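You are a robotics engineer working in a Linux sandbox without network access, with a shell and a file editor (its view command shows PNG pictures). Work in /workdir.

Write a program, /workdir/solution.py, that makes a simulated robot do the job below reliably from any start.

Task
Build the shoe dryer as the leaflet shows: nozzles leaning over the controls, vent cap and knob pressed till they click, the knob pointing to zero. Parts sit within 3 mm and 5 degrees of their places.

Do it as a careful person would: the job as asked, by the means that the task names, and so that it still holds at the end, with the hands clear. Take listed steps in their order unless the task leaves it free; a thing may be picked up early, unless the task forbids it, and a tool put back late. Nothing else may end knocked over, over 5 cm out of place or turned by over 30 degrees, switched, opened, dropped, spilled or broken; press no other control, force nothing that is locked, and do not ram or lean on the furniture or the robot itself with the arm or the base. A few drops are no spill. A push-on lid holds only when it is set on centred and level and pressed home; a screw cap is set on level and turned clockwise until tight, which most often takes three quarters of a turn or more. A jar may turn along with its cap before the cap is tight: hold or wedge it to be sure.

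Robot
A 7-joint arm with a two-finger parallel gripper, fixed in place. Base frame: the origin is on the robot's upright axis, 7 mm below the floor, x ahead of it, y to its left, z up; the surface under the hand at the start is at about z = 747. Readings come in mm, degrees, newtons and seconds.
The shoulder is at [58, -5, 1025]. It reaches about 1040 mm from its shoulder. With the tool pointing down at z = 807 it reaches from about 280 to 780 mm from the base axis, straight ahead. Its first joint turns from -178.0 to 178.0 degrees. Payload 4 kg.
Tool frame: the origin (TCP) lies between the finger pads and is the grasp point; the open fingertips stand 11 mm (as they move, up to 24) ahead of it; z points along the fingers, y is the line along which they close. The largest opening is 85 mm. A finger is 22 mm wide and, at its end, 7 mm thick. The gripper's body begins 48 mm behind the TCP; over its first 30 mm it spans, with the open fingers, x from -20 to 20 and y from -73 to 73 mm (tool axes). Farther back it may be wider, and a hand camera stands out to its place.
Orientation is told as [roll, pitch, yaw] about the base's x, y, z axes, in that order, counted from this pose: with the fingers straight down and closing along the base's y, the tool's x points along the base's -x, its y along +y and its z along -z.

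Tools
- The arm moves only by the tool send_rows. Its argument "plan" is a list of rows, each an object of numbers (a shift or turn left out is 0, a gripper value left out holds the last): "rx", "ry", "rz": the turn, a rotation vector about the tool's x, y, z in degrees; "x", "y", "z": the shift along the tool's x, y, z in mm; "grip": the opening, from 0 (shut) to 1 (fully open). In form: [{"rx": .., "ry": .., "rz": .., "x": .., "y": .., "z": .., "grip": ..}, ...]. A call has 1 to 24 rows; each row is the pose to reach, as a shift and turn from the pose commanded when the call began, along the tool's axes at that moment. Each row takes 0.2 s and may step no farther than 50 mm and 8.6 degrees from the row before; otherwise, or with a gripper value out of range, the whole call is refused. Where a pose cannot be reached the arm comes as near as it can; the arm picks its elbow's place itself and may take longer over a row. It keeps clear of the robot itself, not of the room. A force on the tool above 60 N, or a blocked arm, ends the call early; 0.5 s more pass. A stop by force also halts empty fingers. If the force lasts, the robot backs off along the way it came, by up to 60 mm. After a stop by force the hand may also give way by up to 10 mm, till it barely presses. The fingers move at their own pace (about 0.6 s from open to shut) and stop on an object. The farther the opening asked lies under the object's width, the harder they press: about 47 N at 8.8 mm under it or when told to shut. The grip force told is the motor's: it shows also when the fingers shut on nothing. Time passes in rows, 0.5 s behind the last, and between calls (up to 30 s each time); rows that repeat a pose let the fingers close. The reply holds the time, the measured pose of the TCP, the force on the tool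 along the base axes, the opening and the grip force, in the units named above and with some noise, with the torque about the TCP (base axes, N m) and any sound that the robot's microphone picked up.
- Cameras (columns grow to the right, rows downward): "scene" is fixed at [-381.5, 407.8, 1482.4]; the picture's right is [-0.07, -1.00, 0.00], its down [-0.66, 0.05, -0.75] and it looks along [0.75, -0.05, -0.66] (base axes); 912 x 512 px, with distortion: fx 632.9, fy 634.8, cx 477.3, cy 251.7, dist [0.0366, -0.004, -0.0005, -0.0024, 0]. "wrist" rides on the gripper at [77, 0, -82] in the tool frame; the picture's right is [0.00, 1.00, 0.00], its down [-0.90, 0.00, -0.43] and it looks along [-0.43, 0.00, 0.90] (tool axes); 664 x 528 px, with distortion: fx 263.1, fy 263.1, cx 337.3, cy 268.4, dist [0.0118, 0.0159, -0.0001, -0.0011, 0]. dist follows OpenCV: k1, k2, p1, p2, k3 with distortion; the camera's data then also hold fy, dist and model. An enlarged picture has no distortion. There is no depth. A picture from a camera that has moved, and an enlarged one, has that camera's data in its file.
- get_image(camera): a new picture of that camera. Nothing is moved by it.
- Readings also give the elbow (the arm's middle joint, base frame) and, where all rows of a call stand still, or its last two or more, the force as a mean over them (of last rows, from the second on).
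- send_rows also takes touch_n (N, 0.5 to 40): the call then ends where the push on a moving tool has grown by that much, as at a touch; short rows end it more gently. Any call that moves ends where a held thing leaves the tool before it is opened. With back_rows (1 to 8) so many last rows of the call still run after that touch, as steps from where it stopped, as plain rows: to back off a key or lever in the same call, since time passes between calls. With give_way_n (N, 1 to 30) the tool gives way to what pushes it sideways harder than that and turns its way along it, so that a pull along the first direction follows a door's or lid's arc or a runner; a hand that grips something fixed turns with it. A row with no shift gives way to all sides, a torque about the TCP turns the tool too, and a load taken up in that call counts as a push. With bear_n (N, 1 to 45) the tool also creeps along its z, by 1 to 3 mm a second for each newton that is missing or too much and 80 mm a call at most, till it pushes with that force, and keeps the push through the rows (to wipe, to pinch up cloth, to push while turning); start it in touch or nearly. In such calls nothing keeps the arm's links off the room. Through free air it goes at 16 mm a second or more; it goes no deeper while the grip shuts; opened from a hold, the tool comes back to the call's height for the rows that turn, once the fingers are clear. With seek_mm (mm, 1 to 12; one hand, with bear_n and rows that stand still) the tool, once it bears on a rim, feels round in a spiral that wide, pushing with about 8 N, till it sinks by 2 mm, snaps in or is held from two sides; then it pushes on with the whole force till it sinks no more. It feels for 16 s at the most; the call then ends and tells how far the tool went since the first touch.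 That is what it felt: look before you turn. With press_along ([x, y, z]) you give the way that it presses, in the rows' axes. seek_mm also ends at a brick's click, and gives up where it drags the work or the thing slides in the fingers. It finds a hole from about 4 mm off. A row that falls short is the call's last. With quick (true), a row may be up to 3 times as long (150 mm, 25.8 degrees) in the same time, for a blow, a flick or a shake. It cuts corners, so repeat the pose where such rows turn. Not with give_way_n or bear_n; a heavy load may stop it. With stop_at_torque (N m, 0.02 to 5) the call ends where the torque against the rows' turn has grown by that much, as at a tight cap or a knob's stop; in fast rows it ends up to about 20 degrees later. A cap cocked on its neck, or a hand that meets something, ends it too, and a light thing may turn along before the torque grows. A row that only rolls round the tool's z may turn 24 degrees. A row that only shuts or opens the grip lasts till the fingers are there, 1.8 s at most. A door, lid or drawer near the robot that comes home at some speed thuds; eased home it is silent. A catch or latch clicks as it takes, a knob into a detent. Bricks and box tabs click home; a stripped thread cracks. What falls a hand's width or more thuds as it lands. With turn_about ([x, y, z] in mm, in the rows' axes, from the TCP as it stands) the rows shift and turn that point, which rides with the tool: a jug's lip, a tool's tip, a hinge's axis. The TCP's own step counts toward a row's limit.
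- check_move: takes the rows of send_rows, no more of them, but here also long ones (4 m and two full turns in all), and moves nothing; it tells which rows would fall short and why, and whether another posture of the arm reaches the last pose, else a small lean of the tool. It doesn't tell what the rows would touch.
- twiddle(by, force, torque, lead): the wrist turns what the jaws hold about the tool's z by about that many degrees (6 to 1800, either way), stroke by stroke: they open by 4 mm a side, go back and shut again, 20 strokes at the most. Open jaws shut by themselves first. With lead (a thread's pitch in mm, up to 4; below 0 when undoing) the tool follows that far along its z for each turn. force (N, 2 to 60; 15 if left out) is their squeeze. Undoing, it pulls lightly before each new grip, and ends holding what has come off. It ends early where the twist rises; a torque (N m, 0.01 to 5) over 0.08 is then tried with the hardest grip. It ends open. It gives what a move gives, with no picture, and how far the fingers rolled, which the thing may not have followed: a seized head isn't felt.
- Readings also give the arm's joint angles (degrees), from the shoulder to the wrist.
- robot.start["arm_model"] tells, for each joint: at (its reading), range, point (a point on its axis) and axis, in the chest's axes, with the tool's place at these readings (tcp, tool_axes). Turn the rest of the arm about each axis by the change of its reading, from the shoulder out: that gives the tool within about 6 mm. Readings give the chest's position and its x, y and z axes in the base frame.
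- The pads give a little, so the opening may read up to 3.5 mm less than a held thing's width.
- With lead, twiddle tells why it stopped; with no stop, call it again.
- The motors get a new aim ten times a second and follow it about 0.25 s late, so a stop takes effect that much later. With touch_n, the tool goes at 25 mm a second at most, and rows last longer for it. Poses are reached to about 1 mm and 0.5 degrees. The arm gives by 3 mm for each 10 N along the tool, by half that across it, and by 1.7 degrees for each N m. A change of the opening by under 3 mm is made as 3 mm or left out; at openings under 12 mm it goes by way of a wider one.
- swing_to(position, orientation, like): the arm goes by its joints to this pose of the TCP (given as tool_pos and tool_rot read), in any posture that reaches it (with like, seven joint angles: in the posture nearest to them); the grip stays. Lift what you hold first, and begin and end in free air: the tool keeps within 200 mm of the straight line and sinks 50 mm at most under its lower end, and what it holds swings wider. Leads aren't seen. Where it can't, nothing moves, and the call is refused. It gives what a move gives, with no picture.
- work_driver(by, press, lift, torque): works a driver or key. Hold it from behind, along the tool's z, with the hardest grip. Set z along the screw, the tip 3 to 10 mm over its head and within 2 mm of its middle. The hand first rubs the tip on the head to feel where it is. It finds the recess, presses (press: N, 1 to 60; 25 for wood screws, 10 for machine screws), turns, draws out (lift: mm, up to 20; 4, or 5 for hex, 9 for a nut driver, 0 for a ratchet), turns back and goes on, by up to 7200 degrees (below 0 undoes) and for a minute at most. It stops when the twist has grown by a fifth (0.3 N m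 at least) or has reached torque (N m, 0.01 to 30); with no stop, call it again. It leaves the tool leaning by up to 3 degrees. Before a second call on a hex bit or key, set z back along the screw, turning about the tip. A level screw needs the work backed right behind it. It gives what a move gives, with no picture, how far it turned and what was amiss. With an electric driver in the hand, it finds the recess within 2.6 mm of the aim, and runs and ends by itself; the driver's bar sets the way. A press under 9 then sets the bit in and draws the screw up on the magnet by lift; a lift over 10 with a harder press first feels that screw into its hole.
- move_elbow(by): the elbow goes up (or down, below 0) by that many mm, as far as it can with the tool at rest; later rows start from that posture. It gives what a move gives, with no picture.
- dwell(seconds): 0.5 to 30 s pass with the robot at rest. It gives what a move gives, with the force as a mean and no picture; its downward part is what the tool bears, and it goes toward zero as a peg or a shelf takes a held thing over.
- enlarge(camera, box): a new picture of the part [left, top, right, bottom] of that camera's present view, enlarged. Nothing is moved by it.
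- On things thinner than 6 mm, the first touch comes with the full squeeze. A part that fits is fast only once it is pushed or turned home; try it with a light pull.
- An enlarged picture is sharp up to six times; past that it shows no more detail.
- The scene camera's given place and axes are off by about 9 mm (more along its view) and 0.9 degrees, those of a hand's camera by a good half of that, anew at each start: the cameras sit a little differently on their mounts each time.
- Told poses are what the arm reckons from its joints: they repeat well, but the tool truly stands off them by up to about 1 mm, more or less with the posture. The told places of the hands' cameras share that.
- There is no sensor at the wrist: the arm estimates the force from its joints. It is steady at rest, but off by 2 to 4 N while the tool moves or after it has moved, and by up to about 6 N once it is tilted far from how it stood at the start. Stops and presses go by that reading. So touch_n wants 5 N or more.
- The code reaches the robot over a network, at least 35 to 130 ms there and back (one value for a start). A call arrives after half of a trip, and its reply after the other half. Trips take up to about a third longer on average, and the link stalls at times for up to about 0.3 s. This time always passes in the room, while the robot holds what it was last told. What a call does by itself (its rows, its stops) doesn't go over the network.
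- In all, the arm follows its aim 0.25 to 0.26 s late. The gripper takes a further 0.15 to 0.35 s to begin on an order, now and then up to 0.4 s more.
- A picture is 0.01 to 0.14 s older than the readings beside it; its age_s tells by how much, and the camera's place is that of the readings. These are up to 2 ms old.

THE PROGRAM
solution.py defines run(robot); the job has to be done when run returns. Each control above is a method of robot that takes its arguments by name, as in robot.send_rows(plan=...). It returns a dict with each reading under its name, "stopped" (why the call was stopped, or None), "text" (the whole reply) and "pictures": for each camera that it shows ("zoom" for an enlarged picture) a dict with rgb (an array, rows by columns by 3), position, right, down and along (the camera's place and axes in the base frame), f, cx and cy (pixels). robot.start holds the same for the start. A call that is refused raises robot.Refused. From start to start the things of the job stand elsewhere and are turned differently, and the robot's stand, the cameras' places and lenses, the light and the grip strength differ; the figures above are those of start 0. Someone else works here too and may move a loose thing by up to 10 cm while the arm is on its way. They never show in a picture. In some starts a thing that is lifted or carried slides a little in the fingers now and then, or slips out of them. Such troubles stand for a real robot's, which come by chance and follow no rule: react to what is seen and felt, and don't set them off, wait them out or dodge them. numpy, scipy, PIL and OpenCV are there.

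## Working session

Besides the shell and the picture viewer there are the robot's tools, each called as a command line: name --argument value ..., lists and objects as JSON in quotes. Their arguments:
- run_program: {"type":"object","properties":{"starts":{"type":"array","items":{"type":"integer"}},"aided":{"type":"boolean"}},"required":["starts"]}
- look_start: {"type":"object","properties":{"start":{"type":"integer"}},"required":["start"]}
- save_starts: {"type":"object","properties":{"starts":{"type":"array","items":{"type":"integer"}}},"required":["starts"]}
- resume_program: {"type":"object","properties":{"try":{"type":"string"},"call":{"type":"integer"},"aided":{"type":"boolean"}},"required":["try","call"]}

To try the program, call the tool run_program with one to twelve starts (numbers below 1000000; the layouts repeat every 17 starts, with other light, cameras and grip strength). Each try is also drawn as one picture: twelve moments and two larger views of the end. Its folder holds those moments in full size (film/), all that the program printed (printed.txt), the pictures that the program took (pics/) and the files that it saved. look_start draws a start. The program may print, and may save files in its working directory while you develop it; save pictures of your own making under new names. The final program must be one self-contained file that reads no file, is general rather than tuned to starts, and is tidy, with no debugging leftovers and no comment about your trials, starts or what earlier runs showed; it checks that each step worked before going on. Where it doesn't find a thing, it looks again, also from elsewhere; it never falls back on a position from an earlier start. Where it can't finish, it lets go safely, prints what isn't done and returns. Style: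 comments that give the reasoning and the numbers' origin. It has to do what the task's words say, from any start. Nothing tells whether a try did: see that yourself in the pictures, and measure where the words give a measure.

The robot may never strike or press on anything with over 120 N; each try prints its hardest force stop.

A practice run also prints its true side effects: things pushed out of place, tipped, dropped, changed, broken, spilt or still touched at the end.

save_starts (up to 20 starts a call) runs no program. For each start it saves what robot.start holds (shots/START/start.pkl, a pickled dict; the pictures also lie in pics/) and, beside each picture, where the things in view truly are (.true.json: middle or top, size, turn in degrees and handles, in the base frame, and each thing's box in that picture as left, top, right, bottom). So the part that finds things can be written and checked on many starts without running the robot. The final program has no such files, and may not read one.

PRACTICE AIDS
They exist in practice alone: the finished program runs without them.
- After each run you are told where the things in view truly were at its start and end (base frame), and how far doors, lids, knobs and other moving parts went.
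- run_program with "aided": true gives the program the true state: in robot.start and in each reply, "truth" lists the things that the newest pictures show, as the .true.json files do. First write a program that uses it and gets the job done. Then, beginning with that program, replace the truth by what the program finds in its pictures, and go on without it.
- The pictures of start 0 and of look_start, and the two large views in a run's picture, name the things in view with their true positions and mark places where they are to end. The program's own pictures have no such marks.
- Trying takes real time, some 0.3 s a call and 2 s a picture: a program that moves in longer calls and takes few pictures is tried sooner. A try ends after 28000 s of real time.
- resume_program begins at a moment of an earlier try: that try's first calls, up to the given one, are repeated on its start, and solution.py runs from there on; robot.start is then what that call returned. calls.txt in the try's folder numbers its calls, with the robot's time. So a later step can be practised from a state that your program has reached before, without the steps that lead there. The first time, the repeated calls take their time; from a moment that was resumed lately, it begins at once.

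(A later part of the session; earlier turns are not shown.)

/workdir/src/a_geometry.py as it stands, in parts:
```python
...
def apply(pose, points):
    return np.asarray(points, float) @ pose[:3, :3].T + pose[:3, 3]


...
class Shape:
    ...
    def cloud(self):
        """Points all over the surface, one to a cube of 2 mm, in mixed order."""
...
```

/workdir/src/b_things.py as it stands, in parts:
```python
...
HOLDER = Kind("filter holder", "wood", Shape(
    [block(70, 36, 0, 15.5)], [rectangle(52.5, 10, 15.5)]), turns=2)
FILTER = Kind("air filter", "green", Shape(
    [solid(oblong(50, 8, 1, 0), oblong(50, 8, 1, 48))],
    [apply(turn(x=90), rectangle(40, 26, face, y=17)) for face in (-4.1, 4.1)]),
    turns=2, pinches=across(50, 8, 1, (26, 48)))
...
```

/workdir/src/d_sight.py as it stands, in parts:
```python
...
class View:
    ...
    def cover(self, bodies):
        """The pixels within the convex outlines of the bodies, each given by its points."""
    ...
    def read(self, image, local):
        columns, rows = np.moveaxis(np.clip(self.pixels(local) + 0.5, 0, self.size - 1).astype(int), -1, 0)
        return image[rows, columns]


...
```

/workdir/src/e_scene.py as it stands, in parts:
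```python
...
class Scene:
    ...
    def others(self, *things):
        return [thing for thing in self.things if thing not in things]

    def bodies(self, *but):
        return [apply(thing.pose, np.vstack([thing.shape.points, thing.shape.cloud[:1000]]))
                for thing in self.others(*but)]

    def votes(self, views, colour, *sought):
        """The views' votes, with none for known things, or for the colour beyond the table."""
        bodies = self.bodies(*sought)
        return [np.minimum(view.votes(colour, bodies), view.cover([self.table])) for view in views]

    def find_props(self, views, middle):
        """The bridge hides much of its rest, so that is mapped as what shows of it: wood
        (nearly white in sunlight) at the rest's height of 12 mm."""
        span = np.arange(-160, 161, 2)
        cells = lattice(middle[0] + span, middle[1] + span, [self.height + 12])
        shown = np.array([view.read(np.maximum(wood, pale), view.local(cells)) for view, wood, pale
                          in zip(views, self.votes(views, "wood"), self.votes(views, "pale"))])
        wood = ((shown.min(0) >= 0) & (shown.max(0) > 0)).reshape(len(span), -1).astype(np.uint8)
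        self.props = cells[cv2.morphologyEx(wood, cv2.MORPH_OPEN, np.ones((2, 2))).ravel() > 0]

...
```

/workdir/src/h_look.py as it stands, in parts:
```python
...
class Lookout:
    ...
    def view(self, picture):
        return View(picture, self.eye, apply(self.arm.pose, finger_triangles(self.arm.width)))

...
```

```bash
cd /workdir && cat src/h_look.py src/i_job.py dev/hook.py build.sh
```

```text
# ---------------------------------------------------------------------------
# Looking with the hand's camera
# ---------------------------------------------------------------------------

LIKELY = 0.35       # the least likeness of a thing that is really there
BORNE_OUT = 0.5     # the least share of its edges that show where they should


def log(*words):
    pass


class Lookout:
    """Takes the camera where it is needed, and keeps the scene up to date."""

    def __init__(self, robot, arm):
        self.robot, self.arm, self.scene = robot, arm, Scene()
        self.eye = Eye(robot.start["pictures"]["wrist"])
        self.first = self.view(robot.start["pictures"]["wrist"])
        self.built = []     # the base and the parts that sit on it

    def view(self, picture):
        return View(picture, self.eye, apply(self.arm.pose, finger_triangles(self.arm.width)))

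    def wide(self):
        return self.view(self.robot.get_image(camera="wrist")["pictures"]["wrist"])

    def close(self, middle, radius):
        """An enlarged view of a ball round the middle."""
        local, size = apply(inv(self.arm.pose @ CAMERA @ self.eye.error), middle), self.first.size
        half = np.clip(self.first.focus[0] * radius / local[2], 50, size[1] / 2) * size / size[1]
        centre = np.clip(self.first.pixels(local), half, size - half)
        box = [int(round(edge)) for edge in (*(centre - half), *(centre + half))]
        return self.view(self.robot.enlarge(camera="wrist", box=box)["pictures"]["zoom"])

    def relief(self):
        return Relief(self.scene, self.arm.held)

    def stations(self, radius):
        """Poses along the table from which the camera looks straight down, from 550 mm."""
        reach = (self.scene.table - SHOULDER)[:, :2]
        low, high = np.percentile(heading(reach[norm(reach, axis=1) < 700].T), [8, 92])
        bearings = np.linspace(low, min(high, MAST - 40), 4)
        if stance_of(self.arm.aim)[1] > bearings.mean():
            bearings = bearings[::-1]
        return [stance_pose(radius, bearing, self.scene.height + 440, 0, 25) for bearing in bearings]

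    def scan(self, radius):
        views, relief = [], self.relief()
        for station in self.stations(radius):
            self.arm.travel(station, relief, None if self.arm.held else OPENING)
            views.append(self.wide())
        return views

    def survey(self):
        """Finds the table and everything on it, looking from farther out while something is missing."""
        picture = self.robot.start["pictures"]["scene"]
        overview = View(picture, Eye(picture))
        self.scene.find_table([overview, self.first])
        try:
            self.arm.swing(self.stations(400)[0])
        except self.robot.Refused:
            self.arm.rise(60)   # over the leaflet's top; the scan then goes there by rows
        # Bigger things come first, so that a smaller one of their colour is not seen in them.
        wanted = [LEAFLET, BASE, NOZZLE, NOZZLE, BRIDGE, COLLAR, COLLAR, FILTER, HOLDER, PUCK, DUCT, DUCT, CAP, KNOB]
        for radius in (400, 500, 330):
            views = self.scan(radius)
            self.scene.find_table([overview, self.first, *views])
            for kind in list(wanted):
                thing = self.spot(kind, views, [overview] if kind is LEAFLET else [])
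                if thing:
                    wanted.remove(kind)
                    self.scene.things.append(thing)
                    if kind is BASE:
                        self.calibrate(thing, views)
                elif kind in (LEAFLET, BASE):
                    break
            if not wanted:
                return self.scene.find_props(views, self.loose(BRIDGE)[0].middle)
        raise Trouble(f"the {wanted[0].name} is nowhere to be seen")

    def loose(self, *kinds):
        return [thing for thing in self.scene.others(self.arm.held, *self.built) if thing.kind in kinds]

    def spot(self, kind, views, rough_views=(), sought=()):
        """The likeliest upright thing of the kind in the wide views, if there is one."""
        found = self.scene.search(kind, [*views, *rough_views], kind.rests[:1], *sought)[:8]
        poses = [pose for score, pose in found if score > max(found[0][0] - 0.12, LIKELY)]
        if kind is BASE:    # only its edges tell its front from its back
            poses += [pose @ turn(z=180) for pose in poses]
        if not poses:
            return None
        slack = FREE if kind is BRIDGE else LEVEL if kind in (BASE, LEAFLET, FILTER) else STANDING
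        thing, share = best_fit(kind, poses, views, self.scene.others(*sought), slack, 30 if kind in (BASE, LEAFLET) else 8)
        log("spot", thing, found[0][0], share, views)
        return thing

    def calibrate(self, base, views):
        """Finds how the camera sits on the hand, and the table's height: the base has to
        stand in one place, however the hand is rolled and leant to look at it."""
        leaflet = self.scene.things[0]
        fit([base], views, [], LEVEL, 25, calibrate=True)
        views, relief = list(views), self.relief()
        for wish in [(0, 40, 0), (-90, 10, 20), (-30, -10, 0), (30, 20, -20), (100, 10, 0)]:
            self.arm.travel(viewpoints(base.middle, [(0, -70, 290)], wish, relief)[0], relief)
            views.append(self.close(base.middle, 150))
        fit([base], views, [], LEVEL, 12, calibrate=True)
        met, sought = fit([base], views[-5:], [], LEVEL, 2, calibrate=True)
        log("calibrated", base, met / sought, self.eye.error[:3, 3], turn_vector(self.eye.error), views[-5:])
        if met < BORNE_OUT * sought:
            raise Trouble("the pictures of the base do not agree")
        self.built, self.scene.height = [base], base.pose[2, 3]
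        leaflet.pose[2, 3] = self.scene.height
        fit([leaflet], views[:-5], [base], STANDING, 25)

    def pair(self, middle, radius):
        """Two close views from 40 degrees apart, and a wide one."""
        distance, relief = 210 + 1.1 * radius, self.relief()
        places = [(side * 0.36 * distance, -0.2 * distance, distance) for side in (-1, 1)]
        others = [thing for thing in self.scene.things if norm(thing.middle - middle) > 15]
        wish = np.clip(stance_of(self.arm.aim)[3], -90, 90), 0, 0
        views = []
        for pose in sorted(viewpoints(middle, places, wish, relief, others),
                           key=lambda pose: norm(pose[:3, 3] - self.arm.aim[:3, 3])):
            self.arm.travel(pose, relief, OPENING)
            views.append(self.close(middle, radius + 40))
        return views

    def recognise(self, part, rests):
        """Measures the part from near by, in all six directions. Returns whether it is there."""
        kind, others = part.kind, self.scene.others(part)
        views = self.pair(part.middle, part.shape.radius)
        votes = self.scene.votes(views, kind.colour, part, self.built[0])
        span = np.arange(-15, 16, 2.5)
        feet = lattice(part.middle[0] + span, part.middle[1] + span, [part.points[:, 2].min()])
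        poses = [part.pose] + [pose for _, pose in guesses(kind, views, votes, feet, rests)[:3 * len(rests)]]
        if kind is BRIDGE:
            poses += [poses[1] @ about(kind.shape.middle, shift(z=9) @ turn(x=roll)) for roll in (-26, 0, 26)]
        found, share = best_fit(kind, poses, views, others, FREE, 6)
        alike = likeness(found, views, votes, np.zeros((1, 3)))[0][0]
        log("recognise", found, share, alike, views)
        if share < BORNE_OUT or alike < LIKELY:
            return False
        part.pose = found.pose
        self.settle(part, views)
        if kind is BRIDGE:
            self.scene.find_props([*views, self.wide()], part.middle)
        return True

    def settle(self, part, views):
        """A part that stands within the fit's error of level does stand level."""
        up = part.pose[:3, 2] * (np.sign(part.pose[2, 2]) if part.kind.flips else 1)
        if angle_between(up, UP) < np.degrees(2.0 / part.shape.radius):
            part.pose = about(part.middle, turn_onto(up, UP)) @ part.pose
            if part.kind is KNOB:
                find_pointer(part, views)
            fit([part], views, self.scene.others(part), LEVEL, 1.5)

    def examine(self, part):
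        """Measures the part; if it is not where it was, looks round, and then all along the table."""
        if self.recognise(part, part.kind.rests[:1]):
            return
        for radius in (None, 400, 500):
            views = self.scan(radius) if radius else [self.wide()]
            found = self.scene.search(part.kind, views, part.kind.rests, part)
            tried = []
            for score, pose in found:
                if score > LIKELY and len(tried) < 3 and all(norm(pose[:3, 3] - at) > 50 for at in tried):
                    tried.append(pose[:3, 3])
                    part.pose = pose
                    if self.recognise(part, part.kind.rests):
                        return
        raise Trouble(f"the {part.kind.name} is nowhere to be seen")


def find_pointer(knob, views):
    """Turns the knob's pose to its white pointer: the brightest spot on a circle on its top."""
    ring = circle(17, 18.5, steps=120)
    light = sum(view.read(view.tone, view.local(apply(knob.pose, ring))).sum(1) for view in views)
    light = sum(np.roll(light, k) for k in range(-2, 3))
    knob.pose = knob.pose @ turn(z=heading(ring[np.argmax(light)]) - 90)


# ---------------------------------------------------------------------------
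# The job
# ---------------------------------------------------------------------------

TOUCH = 7.0     # N; the force reading wanders by up to 4 N while the tool moves


class Builder:
    def __init__(self, robot):
        self.arm = Arm(robot)
        self.look = Lookout(robot, self.arm)
        self.scene = self.look.scene

    @property
    def base(self):
        return self.look.built[0]

    def take(self, part, grip, width):
        """Picks the part up, after a last look from just over it."""
        arm = self.arm
        back = fingertip(width) - apply(inv(grip), part.shape.points)[:, 2].min() + 18
        arm.travel(part.pose @ grip @ shift(z=-back), self.look.relief(), width + SPARE)
        view = self.look.close(part.middle, part.shape.radius + 30)
        before = part.middle
        met, sought = fit([part], [view], self.scene.others(part), (3, 3, 0.5, 0.1, 0.1, 2), 3)
        log("pregrasp", part, met / sought, part.middle - before, [view])
        if met < 0.8 * BORNE_OUT * sought or norm(part.middle - before) > 4:
            raise Trouble(f"the {part.kind.name} has been moved")
        if arm.move(part.pose @ grip, 5, touch_n=TOUCH) and norm((inv(arm.pose) @ part.pose @ grip)[:3, 3]) > 2.5:
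            raise Trouble(f"the fingers met something on their way to the {part.kind.name}")
        arm.grip(0)
        log("gripped", arm.width, width, arm.reading["gripper_force"])
        if abs(arm.width - width) > 4:
            raise Trouble(f"the fingers did not close on the {part.kind.name}")
        arm.hold(part)
        arm.rise(25, stride=6)

    def measure_held(self, view):
        """Finds the part in the fingers, where it may have slid or turned."""
        part, tool = self.arm.held, self.arm.pose
        found, share = best_fit(part.kind, [part.pose], [view], self.scene.others(part), (3, 3, 3, 1, 2, 2), 3, tool[:3, :3])
        log("in hand", found, share, (found.middle - part.middle) @ tool[:3, :3], turn_vector(found.pose @ inv(part.pose)) @ tool[:3, :3], [view])
        part.pose = found.pose
        self.arm.hold(part)

    def insert(self, part, seat, goal):
        arm = self.arm
        on_base = inv(self.base.pose) @ goal

        def tool(height):
            return shift(z=height) @ self.base.pose @ on_base @ inv(arm.in_hand)

        def gap():
            return arm.pose[2, 3] - tool(0)[2, 3]

        arm.travel(tool(seat.depth + 14), self.look.relief())
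        view = self.look.close(part.middle - 10 * UP, part.shape.radius + 50)
        before = self.base.middle
        met, sought = fit(self.look.built, [view, self.look.wide()], [part], (3, 3, 1, 0.02, 0.02, 0.3), 3)
        log("base", self.base, met / sought, self.base.middle - before, [view])
        self.measure_held(view)
        arm.follow(line(arm.aim, tool(seat.depth + 5), 5) + line(tool(seat.depth + 5), tool(-8), 2.5), touch_n=TOUCH)
        log("down", gap(), seat.depth, arm.reading["ft_force"], arm.reading["text"][:150])
        if gap() > seat.depth - 3:
            arm.bear(10, seek_mm=4)
            log("seek", gap(), (arm.pose - tool(0))[:3, 3], arm.reading["text"])
        if part.kind.clicks:
            for force in (12, 22, 33, 45):
                arm.bear(force)
                log("press", force, gap(), arm.reading["ft_force"], list(arm.reading), arm.reading["text"])
                if "click" in arm.reading["text"]:
                    break
        self.let_go()

    def let_go(self):
        arm, part = self.arm, self.arm.held
        arm.held = None
        arm.grip(arm.width + SPARE)
        arm.rise(max(part.points[:, 2].max() - apply(arm.pose, finger_points(round(arm.width)))[:, 2].min(), 0) + 10, stride=10)

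    def set_down(self, goal):
        arm = self.arm
        tool = goal @ inv(arm.in_hand)
        arm.travel(shift(z=20) @ tool, self.look.relief())
        arm.move(shift(z=-6) @ tool, 2.5, touch_n=TOUCH)
        self.let_go()

    def install(self, seat):
        part = min(self.look.loose(seat.kind), key=lambda thing: norm(thing.middle - seat.poses(self.base)[0][:3, 3]))
        for _ in range(3):
            self.look.examine(part)
            grip, width, goal, last = plan_move(part, seat.poses(self.base), Relief(self.scene, part))
            log("plan", part, width, last, stance_of(part.pose @ grip), stance_of(goal @ grip), apply(grip, [0, 0, fingertip(width)]))
            self.take(part, grip, width)
            if last:
                self.insert(part, seat, goal)
                views = self.look.pair(part.middle, part.shape.radius + 30)
                fit(self.look.built, views, [part], LEVEL, 3)
                met, sought = fit([part], views, self.scene.others(part), FREE, 3)
                error = min((inv(pose) @ part.pose for pose in seat.poses(self.base)), key=lambda e: turn_between(e, np.eye(4)))
                log("check", part, met / sought, error[:3, 3], turn_vector(error), views)
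                self.look.built.append(part)
                return
            self.set_down(goal)


def run(robot):
    builder = Builder(robot)
    builder.look.survey()
    for seat in SEATS:
        builder.install(seat)


# ---- development hook (not in the final program) ----
import time as _t, pickle as _p, traceback as _tb
_S = dict(n=0, calls=[], truth=[], t0=_t.time(), robot=None, last=None)
def _fmt(w):
    if isinstance(w, Thing):
        s = f"{w.kind.name}@{np.round(w.middle,1).tolist()} yaw{heading(w.pose[:,0]):.1f} tilt{angle_between(w.pose[:3,2],UP):.1f}"
        tt = [t for t in _S['truth'] if t['name'] == w.kind.name]
        if tt:
            t = min(tt, key=lambda t: norm(t['centre'] - w.middle))
            s += f" ERR{np.round(w.middle-t['centre'],1).tolist()} {wrap((heading(w.pose[:,0])-t['yaw'])*(1 if w.kind is KNOB else w.kind.turns))/(1 if w.kind is KNOB else w.kind.turns):.1f} t{t['tilt']}"
        return s
    if isinstance(w, np.ndarray): return str(np.round(w.astype(float), 2 if np.abs(w).max() < 20 else 0).tolist())
    if isinstance(w, (float, np.floating)): return f"{w:.2f}"
    return str(w).replace('\n', ' | ')
def log(*words):
    words = list(words); tag = ''
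    if isinstance(words[-1], list) and words[-1] and isinstance(words[-1][0], View):
        views = words.pop(); ims = []
        th = [w for w in words if isinstance(w, Thing)]
        if words[0] != 'spot' or th[0].kind in (LEAFLET, BASE):
            for v in views:
                im = v.rgb.copy()
                oth = [t for t in _S['scene'].things if not (t.kind is th[0].kind and norm(t.middle - th[0].middle) < 25)]
                for t in th:
                    for q in v.pixels(edge_points(t, v, [t] + oth)[0]): cv2.circle(im, tuple(int(x) for x in np.round(q * 8)), 8, (255, 0, 255), -1, cv2.LINE_AA, 3)
                ims.append(im)
            _S['n'] += 1; tag = f"#{_S['n']}"
            cv2.imwrite(f"{_S.get('dir','.')}/o{_S['n']:03d}.jpg", np.hstack(ims)[..., ::-1])
    r = _S['last']
    with open(_S.get('dir','.') + '/log.txt', 'a') as f:
        print(f"[{len(_S['calls'])} {r['time']:.0f}s j3={r['joint angles'][2]:.0f} j7={r['joint angles'][6]:.0f}]{tag}", *map(_fmt, words), file=f)
class _Rec:
    def __init__(s, r): s._r = r; s.start = r.start; s.Refused = r.Refused; _S['last'] = r.start
    def __getattr__(s, name):
        def call(**k):
            try: r = getattr(s._r, name)(**k)
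            except s._r.Refused as e:
                _S['calls'].append((name, k, str(e))); log('REFUSED', name, e); raise
            _S['calls'].append((name, k, {**r, 'pictures': {c: {**p, 'rgb': cv2.imencode('.png', np.asarray(p['rgb'], np.uint8))[1]} for c, p in (r.get('pictures') or {}).items()}}))
            if r.get('truth') and r.get('pictures'): _S['truth'] = r['truth']
            if 'tool_pos' in r: _S['last'] = r
            return r
        return call
_run, _init = run, Scene.__init__
def _init2(s): _init(s); _S['scene'] = s
Scene.__init__ = _init2
def run(robot):
    try: _run(_Rec(robot))
    except Exception: log('CRASH', _tb.format_exc()); print(_tb.format_exc()[-300:])
    finally:
        log('end real', _t.time() - _S['t0'], 'cpu', _t.process_time())
        if 'dir' not in _S: _p.dump(dict(start=robot.start, calls=_S['calls']), open('calls.pkl', 'wb'))
#!/bin/bash
cd /workdir; cat src/*.py > solution.py; [ "$1" = final ] || cat dev/hook.py $1 >> solution.py; python -c "import solution" && wc -l solution.py
```

```bash
cd /workdir && python - <<'E'
import re
p='src/e_scene.py'; s=open(p).read()
old=s[s.index("    def bodies(self"):s.index("    def find_props")]
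new='''    def votes(self, views, colour, *sought):
        """The views' votes, with none for known things, or for the colour beyond the table.
        The filter stands in its holder, so that must not blind the search for it."""
        bodies = [apply(thing.pose, np.vstack([thing.shape.points, thing.shape.cloud[:1000]]))
                  for thing in self.others(*sought) if (thing.kind, colour) != (HOLDER, FILTER.colour)]
        return [np.minimum(view.votes(colour, bodies), view.cover([self.table])) for view in views]

'''
s=s.replace(old,new); open(p,'w').write(s)
E
grep -n "bodies(" src/*.py dev/*.py; ./build.sh
```

```text
1372 solution.py
```

run_program --starts '[16,8]' --aided true

```text
start 16: the program ran to its end; ended at 267 s after 172 calls; force stops 3, the hardest at 60 N; side effects: none; picture: runs/009_start16/film.png
truly, at the start (base frame, mm): dryer base middle [364.0, 398.0, 793.0], turned -33.0 degrees; drip collar middle [133.0, 483.0, 756.0], turned 80.0 degrees; air duct middle [198.0, 618.0, 801.0], turned 45.0 degrees; nozzle middle [86.0, 719.0, 785.0], turned -79.0 degrees; drip collar middle [642.0, 394.0, 756.0], turned 73.0 degrees; air duct middle [546.0, 153.0, 801.0], turned -88.0 degrees; nozzle middle [711.0, 177.0, 785.0], turned 180.0 degrees; duct bridge middle [303.0, 266.0, 765.0], turned -38.0 degrees; air filter middle [121.0, 593.0, 777.0], turned -36.0 degrees; cedar puck middle [626.0, 217.0, 760.0], turned -108.0 degrees; vent cap middle [478.0, 204.0, 757.0], turned -53.0 degrees; timer knob middle [-27.0, 557.0, 758.0], turned 90.0 degrees; leaflet middle [487.0, 691.0, 882.0], turned -36.0 degrees
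truly, at the end (base frame, mm): dryer base middle [364.0, 398.0, 793.0], turned -33.0 degrees; drip collar middle [324.0, 463.0, 808.0], turned 147.0 degrees; air duct middle [323.0, 464.0, 867.0], turned -33.0 degrees; nozzle middle [86.0, 719.0, 785.0], turned -79.0 degrees; drip collar middle [441.0, 386.0, 808.0], turned 147.0 degrees; air duct middle [563.0, 42.0, 766.0], turned 40.0 degrees; nozzle middle [711.0, 177.0, 785.0], turned 180.0 degrees; duct bridge middle [303.0, 266.0, 765.0], turned -38.0 degrees; air filter middle [274.0, 402.0, 795.0], turned -33.0 degrees; vent cap middle [343.0, 365.0, 809.0], turned -101.0 degrees; timer knob middle [407.0, 318.0, 811.0], turned -29.0 degrees
 *way, ends[1]], 28 if self.held else 45), width)
           ~~~~~~~~~~~^^^^^^^^^^^^^^^^^^^^^^^^^^^^^^^^^^^^^^^^^^^^^^^^^^^^^^^^^^^^^^^^^
  File "solution.py", line 889, in follow
    raise Trouble(f"the {name} slipped out of the fingers")
<run_path>.Trouble: the air duct slipped out of the fingers

start 8: the program ran to its end; ended at 162 s after 102 calls; force stops 1, the hardest at 60 N; side effects: sd base is still touched; picture: runs/009_start8/film.png
truly, at the start (base frame, mm): dryer base middle [410.0, 464.0, 793.0], turned -38.0 degrees; drip collar middle [206.0, 565.0, 756.0], turned 133.0 degrees; air duct middle [255.0, 694.0, 802.0], turned -117.0 degrees; nozzle middle [22.0, 521.0, 785.0], turned -135.0 degrees; drip collar middle [576.0, 353.0, 756.0], turned -177.0 degrees; air duct middle [656.0, 324.0, 802.0], turned 25.0 degrees; nozzle middle [598.0, 208.0, 785.0], turned 156.0 degrees; duct bridge middle [318.0, 343.0, 765.0], turned -32.0 degrees; air filter middle [124.0, 636.0, 777.0], turned -32.0 degrees; cedar puck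 middle [619.0, 426.0, 760.0], turned 151.0 degrees; vent cap middle [677.0, 158.0, 758.0], turned 72.0 degrees; timer knob middle [44.0, 649.0, 758.0], turned -37.0 degrees
truly, at the end (base frame, mm): dryer base middle [410.0, 464.0, 793.0], turned -38.0 degrees; nozzle middle [22.0, 521.0, 785.0], turned -135.0 degrees; drip collar middle [576.0, 353.0, 756.0], turned -177.0 degrees; air duct middle [656.0, 324.0, 802.0], turned 25.0 degrees; nozzle middle [598.0, 208.0, 785.0], turned 156.0 degrees; duct bridge middle [318.0, 343.0, 765.0], turned -32.0 degrees; air filter middle [320.0, 475.0, 816.0], turned -38.0 degrees; vent cap middle [385.0, 432.0, 810.0], turned -144.0 degrees; timer knob middle [446.0, 380.0, 811.0], turned -35.0 degrees; leaflet middle [612.0, 733.0, 882.0], turned -30.0 degrees
n self.follow(line(self.aim, pose, stride), **options)
           ~~~~~~~~~~~^^^^^^^^^^^^^^^^^^^^^^^^^^^^^^^^^^^^^^^^^
  File "solution.py", line 893, in follow
    raise Trouble(f"the arm did not get there ({stopped or 'out of reach'})")
<run_path>.Trouble: the arm did not get there (out of reach)
```

```bash
cd /workdir && grep -v "spot" runs/009_start16/log.txt | cut -c1-420 | head -90
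```

```text
[1 0s j3=-1 j7=128] REFUSED swing_to it found no way there; nothing moved
[20 32s j3=-25 j7=64]#3 calibrated dryer base@[364.5, 398.1, 794.2] yaw-33.0 tilt0.0 ERR[0.5, 0.1, 1.2] -0.0 t0 0.93 [-1.83, -1.46, 7.63] [-0.42, 0.29, 0.33]
[24 44s j3=-24 j7=24]#4 recognise air filter@[120.6, 592.6, 776.5] yaw144.3 tilt0.1 ERR[-0.4, -0.4, -0.5] 0.3 t0 0.97 0.50
[24 44s j3=-24 j7=24] plan air filter@[120.5, 592.6, 776.5] yaw144.3 tilt0.0 ERR[-0.5, -0.4, -0.5] 0.3 t0 8 True [596.0, 84.0, 807.0, 60.0, -0.0, -0.0] [456.0, 62.0, 828.0, 85.0, -0.0, -0.0] [-0.0, 0.0, 30.0]
[26 46s j3=-26 j7=46]#5 pregrasp air filter@[120.9, 592.5, 776.6] yaw144.4 tilt0.0 ERR[-0.1, -0.5, -0.4] 0.4 t0 1.00 [0.34, -0.11, 0.11]
[28 50s j3=-25 j7=45] gripped 8.00 8 49.60
[32 55s j3=-28 j7=67]#6 base dryer base@[364.2, 398.0, 794.3] yaw-33.0 tilt0.0 ERR[0.2, 0.0, 1.3] -0.0 t0 0.90 [-0.39, -0.14, 0.07]
[32 55s j3=-28 j7=67]#7 in hand air filter@[273.7, 401.6, 839.1] yaw147.1 tilt0.7 ERR[0.7, -0.4, -0.9] 0.1 t0 1.00 [-0.43, -0.32, -0.03] [-0.11, -0.44, -0.07]
[33 60s j3=-26 j7=65] down -2.53 28.00 [-0.6, -0.2, -0.5] time: 60.1 | tool_pos: [273.8, 402.2, 826.0] | tool_rot: [-0.1, 0.4, -33.0] | ft_force: [-0.6, -0.2, -0.5] | torque: [0.04, -0.16, 0.22] | width: 8.0 | gripper_fo
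[39 67s j3=-23 j7=52]#8 check air filter@[274.6, 403.1, 795.2] yaw147.1 tilt2.4 ERR[0.6, 1.1, 0.2] 0.1 t0 0.93 [0.19, -1.98, -2.0] [-2.4, -0.13, 0.14]
[43 72s j3=-6 j7=36]#9 recognise cedar puck@[625.7, 216.5, 760.3] yaw-2.7 tilt0.3 ERR[-0.3, -0.5, 0.3] -14.7 t0 0.98 0.84
[43 72s j3=-6 j7=36] plan cedar puck@[625.7, 216.6, 760.3] yaw-2.8 tilt0.0 ERR[-0.3, -0.4, 0.3] -14.8 t0 34 True [606.0, 21.0, 787.0, 6.0, 0.0, -0.0] [461.0, 52.0, 827.0, 5.0, -0.0, -0.0] [0.0, 0.0, 14.75]
[45 76s j3=1 j7=7]#10 pregrasp cedar puck@[625.6, 217.0, 760.3] yaw-2.8 tilt0.0 ERR[-0.4, 0.0, 0.3] -14.8 t0 1.00 [-0.03, 0.47, 0.04]
[47 79s j3=1 j7=7] gripped 34.00 34 49.70
[51 86s j3=-8 j7=-1]#11 base dryer base@[364.2, 398.1, 794.2] yaw-33.0 tilt0.0 ERR[0.2, 0.1, 1.2] -0.0 t0 0.94 [-0.41, -0.05, -0.31]
[51 86s j3=-8 j7=-1]#12 in hand cedar puck@[342.8, 363.5, 824.7] yaw27.0 tilt0.2 ERR[-0.2, -0.5, -0.3] 15.0 t0 0.90 [-0.64, 0.57, 0.07] [-0.08, -0.11, 0.05]
[52 89s j3=-8 j7=-2] down 0.21 12.00 [0.2, 1.1, -1.4] time: 89.2 | tool_pos: [342.9, 365.4, 827.1] | tool_rot: [0.2, -0.3, -123.0] | ft_force: [0.2, 1.1, -1.4] | torque: [-0.21, 0.11, 0.02] | width: 34.0 | gripper_fo
[58 95s j3=-8 j7=13]#13 check cedar puck@[343.3, 365.2, 799.5] yaw27.0 tilt0.7 ERR[0.3, -0.8, -0.5] 15.0 t0 0.86 [0.69, 0.25, -0.27] [-0.45, 0.44, 0.04]
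[62 98s j3=-3 j7=26]#14 recognise vent cap@[478.2, 203.5, 755.6] yaw13.3 tilt3.4 ERR[0.2, -0.5, -1.4] 6.3 t0 0.96 0.76
[62 98s j3=-3 j7=26] plan vent cap@[478.2, 203.6, 756.0] yaw14.4 tilt0.0 ERR[0.2, -0.4, -1.0] 7.4 t0 44 True [466.0, 27.0, 774.0, 78.0, 0.0, 0.0] [467.0, 52.0, 827.0, 5.0, -0.0, -0.0] [-0.0, 6.0, 3.75]
[64 102s j3=-16 j7=64]#15 pregrasp vent cap@[478.5, 203.7, 756.5] yaw14.4 tilt0.0 ERR[0.5, -0.3, -0.5] 7.4 t0 0.95 [0.29, 0.14, 0.47]
[66 107s j3=-15 j7=63] gripped 44.00 44 49.30
[70 112s j3=-8 j7=-1]#16 base dryer base@[364.1, 398.3, 794.0] yaw-33.1 tilt0.1 ERR[0.1, 0.3, 1.0] -0.1 t0 0.93 [-0.51, 0.19, -0.04]
[70 112s j3=-8 j7=-1]#17 in hand vent cap@[343.1, 365.0, 833.4] yaw-33.2 tilt0.4 ERR[0.1, -0.0, -0.6] 7.8 t0 0.97 [0.56, 0.29, -0.52] [-0.01, -0.41, 0.03]
[71 115s j3=-6 j7=0] down 1.29 10.00 [1.4, 0.1, -0.8] time: 114.9 | tool_pos: [345.7, 369.1, 828.2] | tool_rot: [0.0, 0.0, -123.3] | ft_force: [1.4, 0.1, -0.8] | torque: [-0.02, 0.2, 0.19] | width: 44.0 | gripper_for
[72 116s j3=-6 j7=-0] press 12 1.09 [0.1, -2.5, 12.2] ['stopped', 'text', 'time', 'tool_pos', 'tool_rot', 'ft_force', 'mean force', 'torque', 'width', 'gripper_force', 'joint angles', 'elbow', "joints allow a turn about the tool's z of", 'chest position', 'chest axes', 'truth', 'pictures'] time: 116.5 | tool_pos: [345.9, 369.9, 828.0] | tool_rot: [0.1, 0.1, -123.3] | ft_force: [0.1, -2.5, 12.2] | mean force: [-0.25, 
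[73 118s j3=-6 j7=-0] press 22 0.19 [-2.8, -5.5, 22.1] ['stopped', 'text', 'time', 'tool_pos', 'tool_rot', 'ft_force', 'mean force', 'torque', 'width', 'gripper_force', 'joint angles', 'elbow', "joints allow a turn about the tool's z of", 'chest position', 'chest axes', 'heard', 'truth', 'pictures'] time: 118.0 | tool_pos: [345.4, 369.5, 827.1] | tool_rot: [0.1, 0.0, -123.3] | ft_force: [-2.8, -5.5, 22.1] | mean forc
[74 120s j3=-6 j7=-0] press 33 -3.71 [0.1, -1.1, -0.6] ['stopped', 'text', 'time', 'tool_pos', 'tool_rot', 'ft_force', 'mean force', 'torque', 'width', 'gripper_force', 'joint angles', 'elbow', "joints allow a turn about the tool's z of", 'chest position', 'chest axes', 'stops so far', 'stopped in row 5', 'truth', 'pictures'] time: 119.7 | tool_pos: [346.0, 370.7, 823.2] | tool_rot: [0.1, 0.4, -123.1] | ft_force: [0.
[75 121s j3=-6 j7=-0] press 45 -3.71 [0.2, -0.8, -0.8] ['stopped', 'text', 'time', 'tool_pos', 'tool_rot', 'ft_force', 'mean force', 'torque', 'width', 'gripper_force', 'joint angles', 'elbow', "joints allow a turn about the tool's z of", 'chest position', 'chest axes', 'stops so far', 'stopped in row 5', 'truth', 'pictures'] time: 121.1 | tool_pos: [346.1, 370.9, 823.2] | tool_rot: [0.1, 0.3, -123.1] | ft_force: [0.
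[81 127s j3=-11 j7=-12]#18 check vent cap@[342.6, 364.5, 808.8] yaw-33.7 tilt0.7 ERR[-0.4, -0.5, -0.2] 7.3 t0 0.97 [-0.06, -0.03, -0.04] [-0.12, 0.73, -0.6]
[85 132s j3=-33 j7=30]#19 recognise timer knob@[-26.9, 556.8, 757.7] yaw5.6 tilt0.5 ERR[0.1, -0.2, -0.3] -84.4 t0 0.80 0.66
[85 132s j3=-33 j7=30] plan timer knob@[-27.0, 556.9, 757.9] yaw90.3 tilt0.0 ERR[0.0, -0.1, -0.1] 0.3 t0 30 True [564.0, 99.0, 775.0, 21.0, -0.0, 0.0] [471.0, 42.0, 827.0, -45.0, -0.0, -0.0] [-0.0, -0.0, 3.0]
[87 135s j3=-22 j7=7]#20 pregrasp timer knob@[-27.0, 556.8, 757.8] yaw90.5 tilt0.0 ERR[-0.0, -0.2, -0.2] 0.5 t0 0.99 [-0.06, -0.02, -0.08]
[89 139s j3=-21 j7=7] gripped 29.60 30 49.90
[94 147s j3=8 j7=-40]#21 base dryer base@[364.2, 398.4, 794.0] yaw-33.1 tilt0.1 ERR[0.2, 0.4, 1.0] -0.1 t0 0.90 [-0.17, 0.32, 0.14]
[94 147s j3=8 j7=-40]#22 in hand timer knob@[407.3, 318.6, 835.5] yaw-33.0 tilt0.3 ERR[-0.7, 0.6, -0.5] -0.0 t0 1.00 [0.16, -0.38, -0.01] [-0.01, -0.14, 0.07]
[95 150s j3=8 j7=-40] down 1.38 12.00 [-2.0, -0.5, 0.0] time: 150.1 | tool_pos: [406.5, 318.1, 829.1] | tool_rot: [-0.3, 0.4, 177.1] | ft_force: [-2.0, -0.5, 0.0] | torque: [0.24, -0.21, 0.07] | width: 29.6 | gripper_f
[96 152s j3=8 j7=-40] press 12 1.28 [-4.2, -2.8, 11.2] ['stopped', 'text', 'time', 'tool_pos', 'tool_rot', 'ft_force', 'mean force', 'torque', 'width', 'gripper_force', 'joint angles', 'elbow', "joints allow a turn about the tool's z of", 'chest position', 'chest axes', 'stops so far', 'truth', 'pictures'] time: 151.7 | tool_pos: [406.7, 318.2, 829.0] | tool_rot: [-0.4, 0.4, 177.1] | ft_force: [-4.2, -2.8, 11.2] | me
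[97 153s j3=8 j7=-40] press 22 0.98 [-6.6, -4.9, 20.9] ['stopped', 'text', 'time', 'tool_pos', 'tool_rot', 'ft_force', 'mean force', 'torque', 'width', 'gripper_force', 'joint angles', 'elbow', "joints allow a turn about the tool's z of", 'chest position', 'chest axes', 'stops so far', 'truth', 'pictures'] time: 153.3 | tool_pos: [406.9, 318.2, 828.7] | tool_rot: [-0.5, 0.6, 177.1] | ft_force: [-6.6, -4.9, 20.9] | me
[98 155s j3=8 j7=-40] press 33 -2.82 [-6.4, -5.3, 22.8] ['stopped', 'text', 'time', 'tool_pos', 'tool_rot', 'ft_force', 'mean force', 'torque', 'width', 'gripper_force', 'joint angles', 'elbow', "joints allow a turn about the tool's z of", 'chest position', 'chest axes', 'heard', 'stops so far', 'truth', 'pictures'] time: 154.9 | tool_pos: [407.3, 317.6, 824.9] | tool_rot: [-0.4, 0.5, 176.9] | ft_force: [-6.4, -5.3, 
[99 156s j3=7 j7=-40] press 45 -2.82 [-4.2, -1.8, -1.5] ['stopped', 'text', 'time', 'tool_pos', 'tool_rot', 'ft_force', 'mean force', 'torque', 'width', 'gripper_force', 'joint angles', 'elbow', "joints allow a turn about the tool's z of", 'chest position', 'chest axes', 'stops so far', 'stopped in row 2', 'truth', 'pictures'] time: 155.7 | tool_pos: [407.5, 317.5, 824.9] | tool_rot: [-0.4, 0.4, 177.0] | ft_force: [-
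[105 162s j3=10 j7=-34]#23 check timer knob@[407.4, 317.5, 810.6] yaw-28.1 tilt0.4 ERR[0.4, -0.5, -0.4] 0.9 t0 0.99 [-0.09, 0.03, 0.36] [0.39, 0.33, 4.96]
[109 167s j3=-7 j7=-49]#24 recognise drip collar@[132.6, 482.7, 755.6] yaw80.2 tilt0.4 ERR[-0.4, -0.3, -0.4] 0.2 t0 0.99 0.76
[109 167s j3=-7 j7=-49] plan drip collar@[132.6, 482.7, 755.6] yaw80.2 tilt0.0 ERR[-0.4, -0.3, -0.4] 0.2 t0 48 True [488.0, 81.0, 774.0, -1.0, -0.0, -0.0] [533.0, 60.0, 826.0, 87.0, -0.0, -0.0] [-0.0, 0.0, 3.75]
[111 171s j3=-14 j7=-13]#25 pregrasp drip collar@[132.6, 483.0, 755.8] yaw80.1 tilt0.0 ERR[-0.4, -0.0, -0.2] 0.1 t0 1.00 [0.02, 0.23, 0.16]
[113 175s j3=-13 j7=-14] gripped 48.00 48 49.30
[117 180s j3=-33 j7=67]#26 base dryer base@[364.4, 397.8, 794.3] yaw-33.1 tilt0.1 ERR[0.4, -0.2, 1.3] -0.1 t0 0.86 [0.06, -0.21, 0.29]
[117 180s j3=-33 j7=67]#27 in hand drip collar@[322.3, 462.6, 853.6] yaw146.9 tilt0.4 ERR[-0.7, -0.4, 0.6] -0.1 t0 0.96 [0.16, -1.09, 4.13] [0.03, -0.28, -0.19]
[118 185s j3=-30 j7=67] down -0.25 36.00 [-0.2, -1.6, -1.0] time: 184.9 | tool_pos: [323.6, 464.1, 829.7] | tool_rot: [0.0, 0.2, -33.2] | ft_force: [-0.2, -1.6, -1.0] | torque: [0.18, -0.06, 0.14] | width: 48.0 | gripper_f
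[124 192s j3=-13 j7=-20]#28 check drip collar@[323.7, 463.0, 807.5] yaw147.0 tilt0.4 ERR[-0.3, -0.0, -0.5] -0.0 t0 0.90 [-0.39, -0.14, -0.27] [0.25, 0.17, 0.02]
[128 197s j3=-5 j7=-8]#29 recognise drip collar@[642.4, 393.8, 755.7] yaw72.9 tilt0.2 ERR[0.4, -0.2, -0.3] -0.1 t0 0.99 0.81
[128 197s j3=-5 j7=-8] plan drip collar@[642.4, 393.8, 755.7] yaw72.9 tilt0.0 ERR[0.4, -0.2, -0.3] -0.1 t0 58 True [703.0, 34.0, 770.0, -51.0, -0.0, -0.0] [543.0, 45.0, 823.0, 11.0, -0.0, -0.0] [0.0, 0.0, 2.25]
[130 200s j3=4 j7=-50]#30 pregrasp drip collar@[642.6, 394.3, 755.6] yaw72.9 tilt0.0 ERR[0.6, 0.3, -0.4] -0.1 t0 1.00 [0.19, 0.44, -0.04]
[132 203s j3=4 j7=-50] gripped 58.00 58 49.60
[136 209s j3=-12 j7=5]#31 base dryer base@[364.1, 398.0, 794.1] yaw-33.1 tilt0.1 ERR[0.1, 0.0, 1.1] -0.1 t0 0.90 [-0.43, -0.02, -0.11]
[136 209s j3=-12 j7=5]#32 in hand drip collar@[439.1, 385.8, 858.2] yaw146.8 tilt0.5 ERR[-0.9, -0.2, 0.2] -0.2 t0 0.99 [-1.17, -0.63, -0.08] [-0.07, -0.23, -0.01]
[137 214s j3=-11 j7=4] down 0.10 36.00 [-0.2, 0.4, -0.6] time: 213.9 | tool_pos: [441.3, 386.9, 823.5] | tool_rot: [-0.1, 0.1, -123.3] | ft_force: [-0.2, 0.4, -0.6] | torque: [-0.02, -0.01, 0.25] | width: 58.0 | gripper
[143 221s j3=-12 j7=17]#33 check drip collar@[441.2, 386.4, 807.8] yaw146.9 tilt0.2 ERR[0.2, 0.4, -0.2] -0.1 t0 0.96 [-0.71, -0.25, -0.1] [0.03, 0.07, -0.07]
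[147 226s j3=-13 j7=-21]#34 recognise air duct@[197.8, 617.4, 801.1] yaw45.1 tilt0.1 ERR[-0.2, -0.6, 0.1] 0.1 t0 0.95 0.75
[147 226s j3=-13 j7=-21] plan air duct@[197.7, 617.4, 801.1] yaw45.1 tilt0.0 ERR[-0.3, -0.6, 0.1] 0.1 t0 43.50 True [632.0, 77.0, 819.0, 58.0, 0.0, -0.0] [532.0, 60.0, 885.0, -3.0, -0.0, -0.0] [0.0, -0.0, 48.0]
[149 230s j3=-25 j7=47]#35 pregrasp air duct@[197.6, 617.5, 801.3] yaw45.1 tilt0.0 ERR[-0.4, -0.5, 0.3] 0.1 t0 0.95 [-0.13, 0.04, 0.17]
[151 236s j3=-24 j7=46] gripped 43.60 43.50 49.90
[155 242s j3=-9 j7=-8]#36 base dryer base@[364.4, 398.3, 794.4] yaw-33.1 tilt0.1 ERR[0.4, 0.3, 1.4] -0.1 t0 0.87 [-0.0, 0.33, 0.3]
[155 242s j3=-9 j7=-8]#37 in hand air duct@[321.5, 462.9, 903.6] yaw-33.1 tilt0.3 ERR[-0.5, -0.1, 0.6] -0.1 t0 0.96 [-0.0, -0.93, -0.31] [0.02, -0.22, -0.01]
[156 246s j3=-9 j7=-8] down -0.18 22 [-1.7, -1.0, 1.1] time: 245.9 | tool_pos: [323.2, 463.4, 884.8] | tool_rot: [-0.2, 0.2, -122.9] | ft_force: [-1.7, -1.0, 1.1] | torque: [0.14, -0.31, 0.12] | width: 43.6 | gripper_
[162 252s j3=-10 j7=5]#38 check air duct@[323.4, 463.0, 866.2] yaw-32.9 tilt0.2 ERR[0.4, -1.0, -0.8] 0.1 t0 0.90 [-0.36, 0.14, -0.4] [0.22, -0.08, 0.23]
[166 256s j3=0 j7=20]#39 recognise air duct@[546.2, 152.5, 801.1] yaw92.4 tilt0.2 ERR[0.2, -0.5, 0.1] 0.4 t0 0.91 0.76
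[166 256s j3=0 j7=20] plan air duct@[546.1, 152.6, 801.1] yaw92.3 tilt0.0 ERR[0.1, -0.4, 0.1] 0.3 t0 43.50 True [510.0, 17.0, 815.0, -15.0, 0.0, -0.0] [543.0, 45.0, 881.0, 11.0, -0.0, -0.0] [0.0, -0.0, 45.0]
[168 258s j3=5 j7=-13]#40 pregrasp air duct@[546.2, 153.1, 801.2] yaw92.2 tilt0.1 ERR[0.2, 0.1, 0.2] 0.2 t0 0.95 [0.03, 0.53, 0.16]
[170 264s j3=6 j7=-11] gripped 43.60 43.50 48.90
[172 267s j3=4 j7=-9] CRASH Traceback (most recent call last): |   File "solution.py", line 1368, in run |     try: _run(_Rec(robot)) |          ~~~~^^^^^^^^^^^^^ |   File "solution.py", line 1318, in run |     builder.install(seat) |     ~~~~~~~~~~~~~~~^^^^^^ |   File "solution.py", line 1303, in install |     self.insert(part, seat, goal) |     ~~~~~~~~~~~^^^^^^^^^^^^^^^^^^ |   File "solution.py", line 1263, in ins
[172 267s j3=4 j7=-9] end real 239.89 cpu 25.20
```

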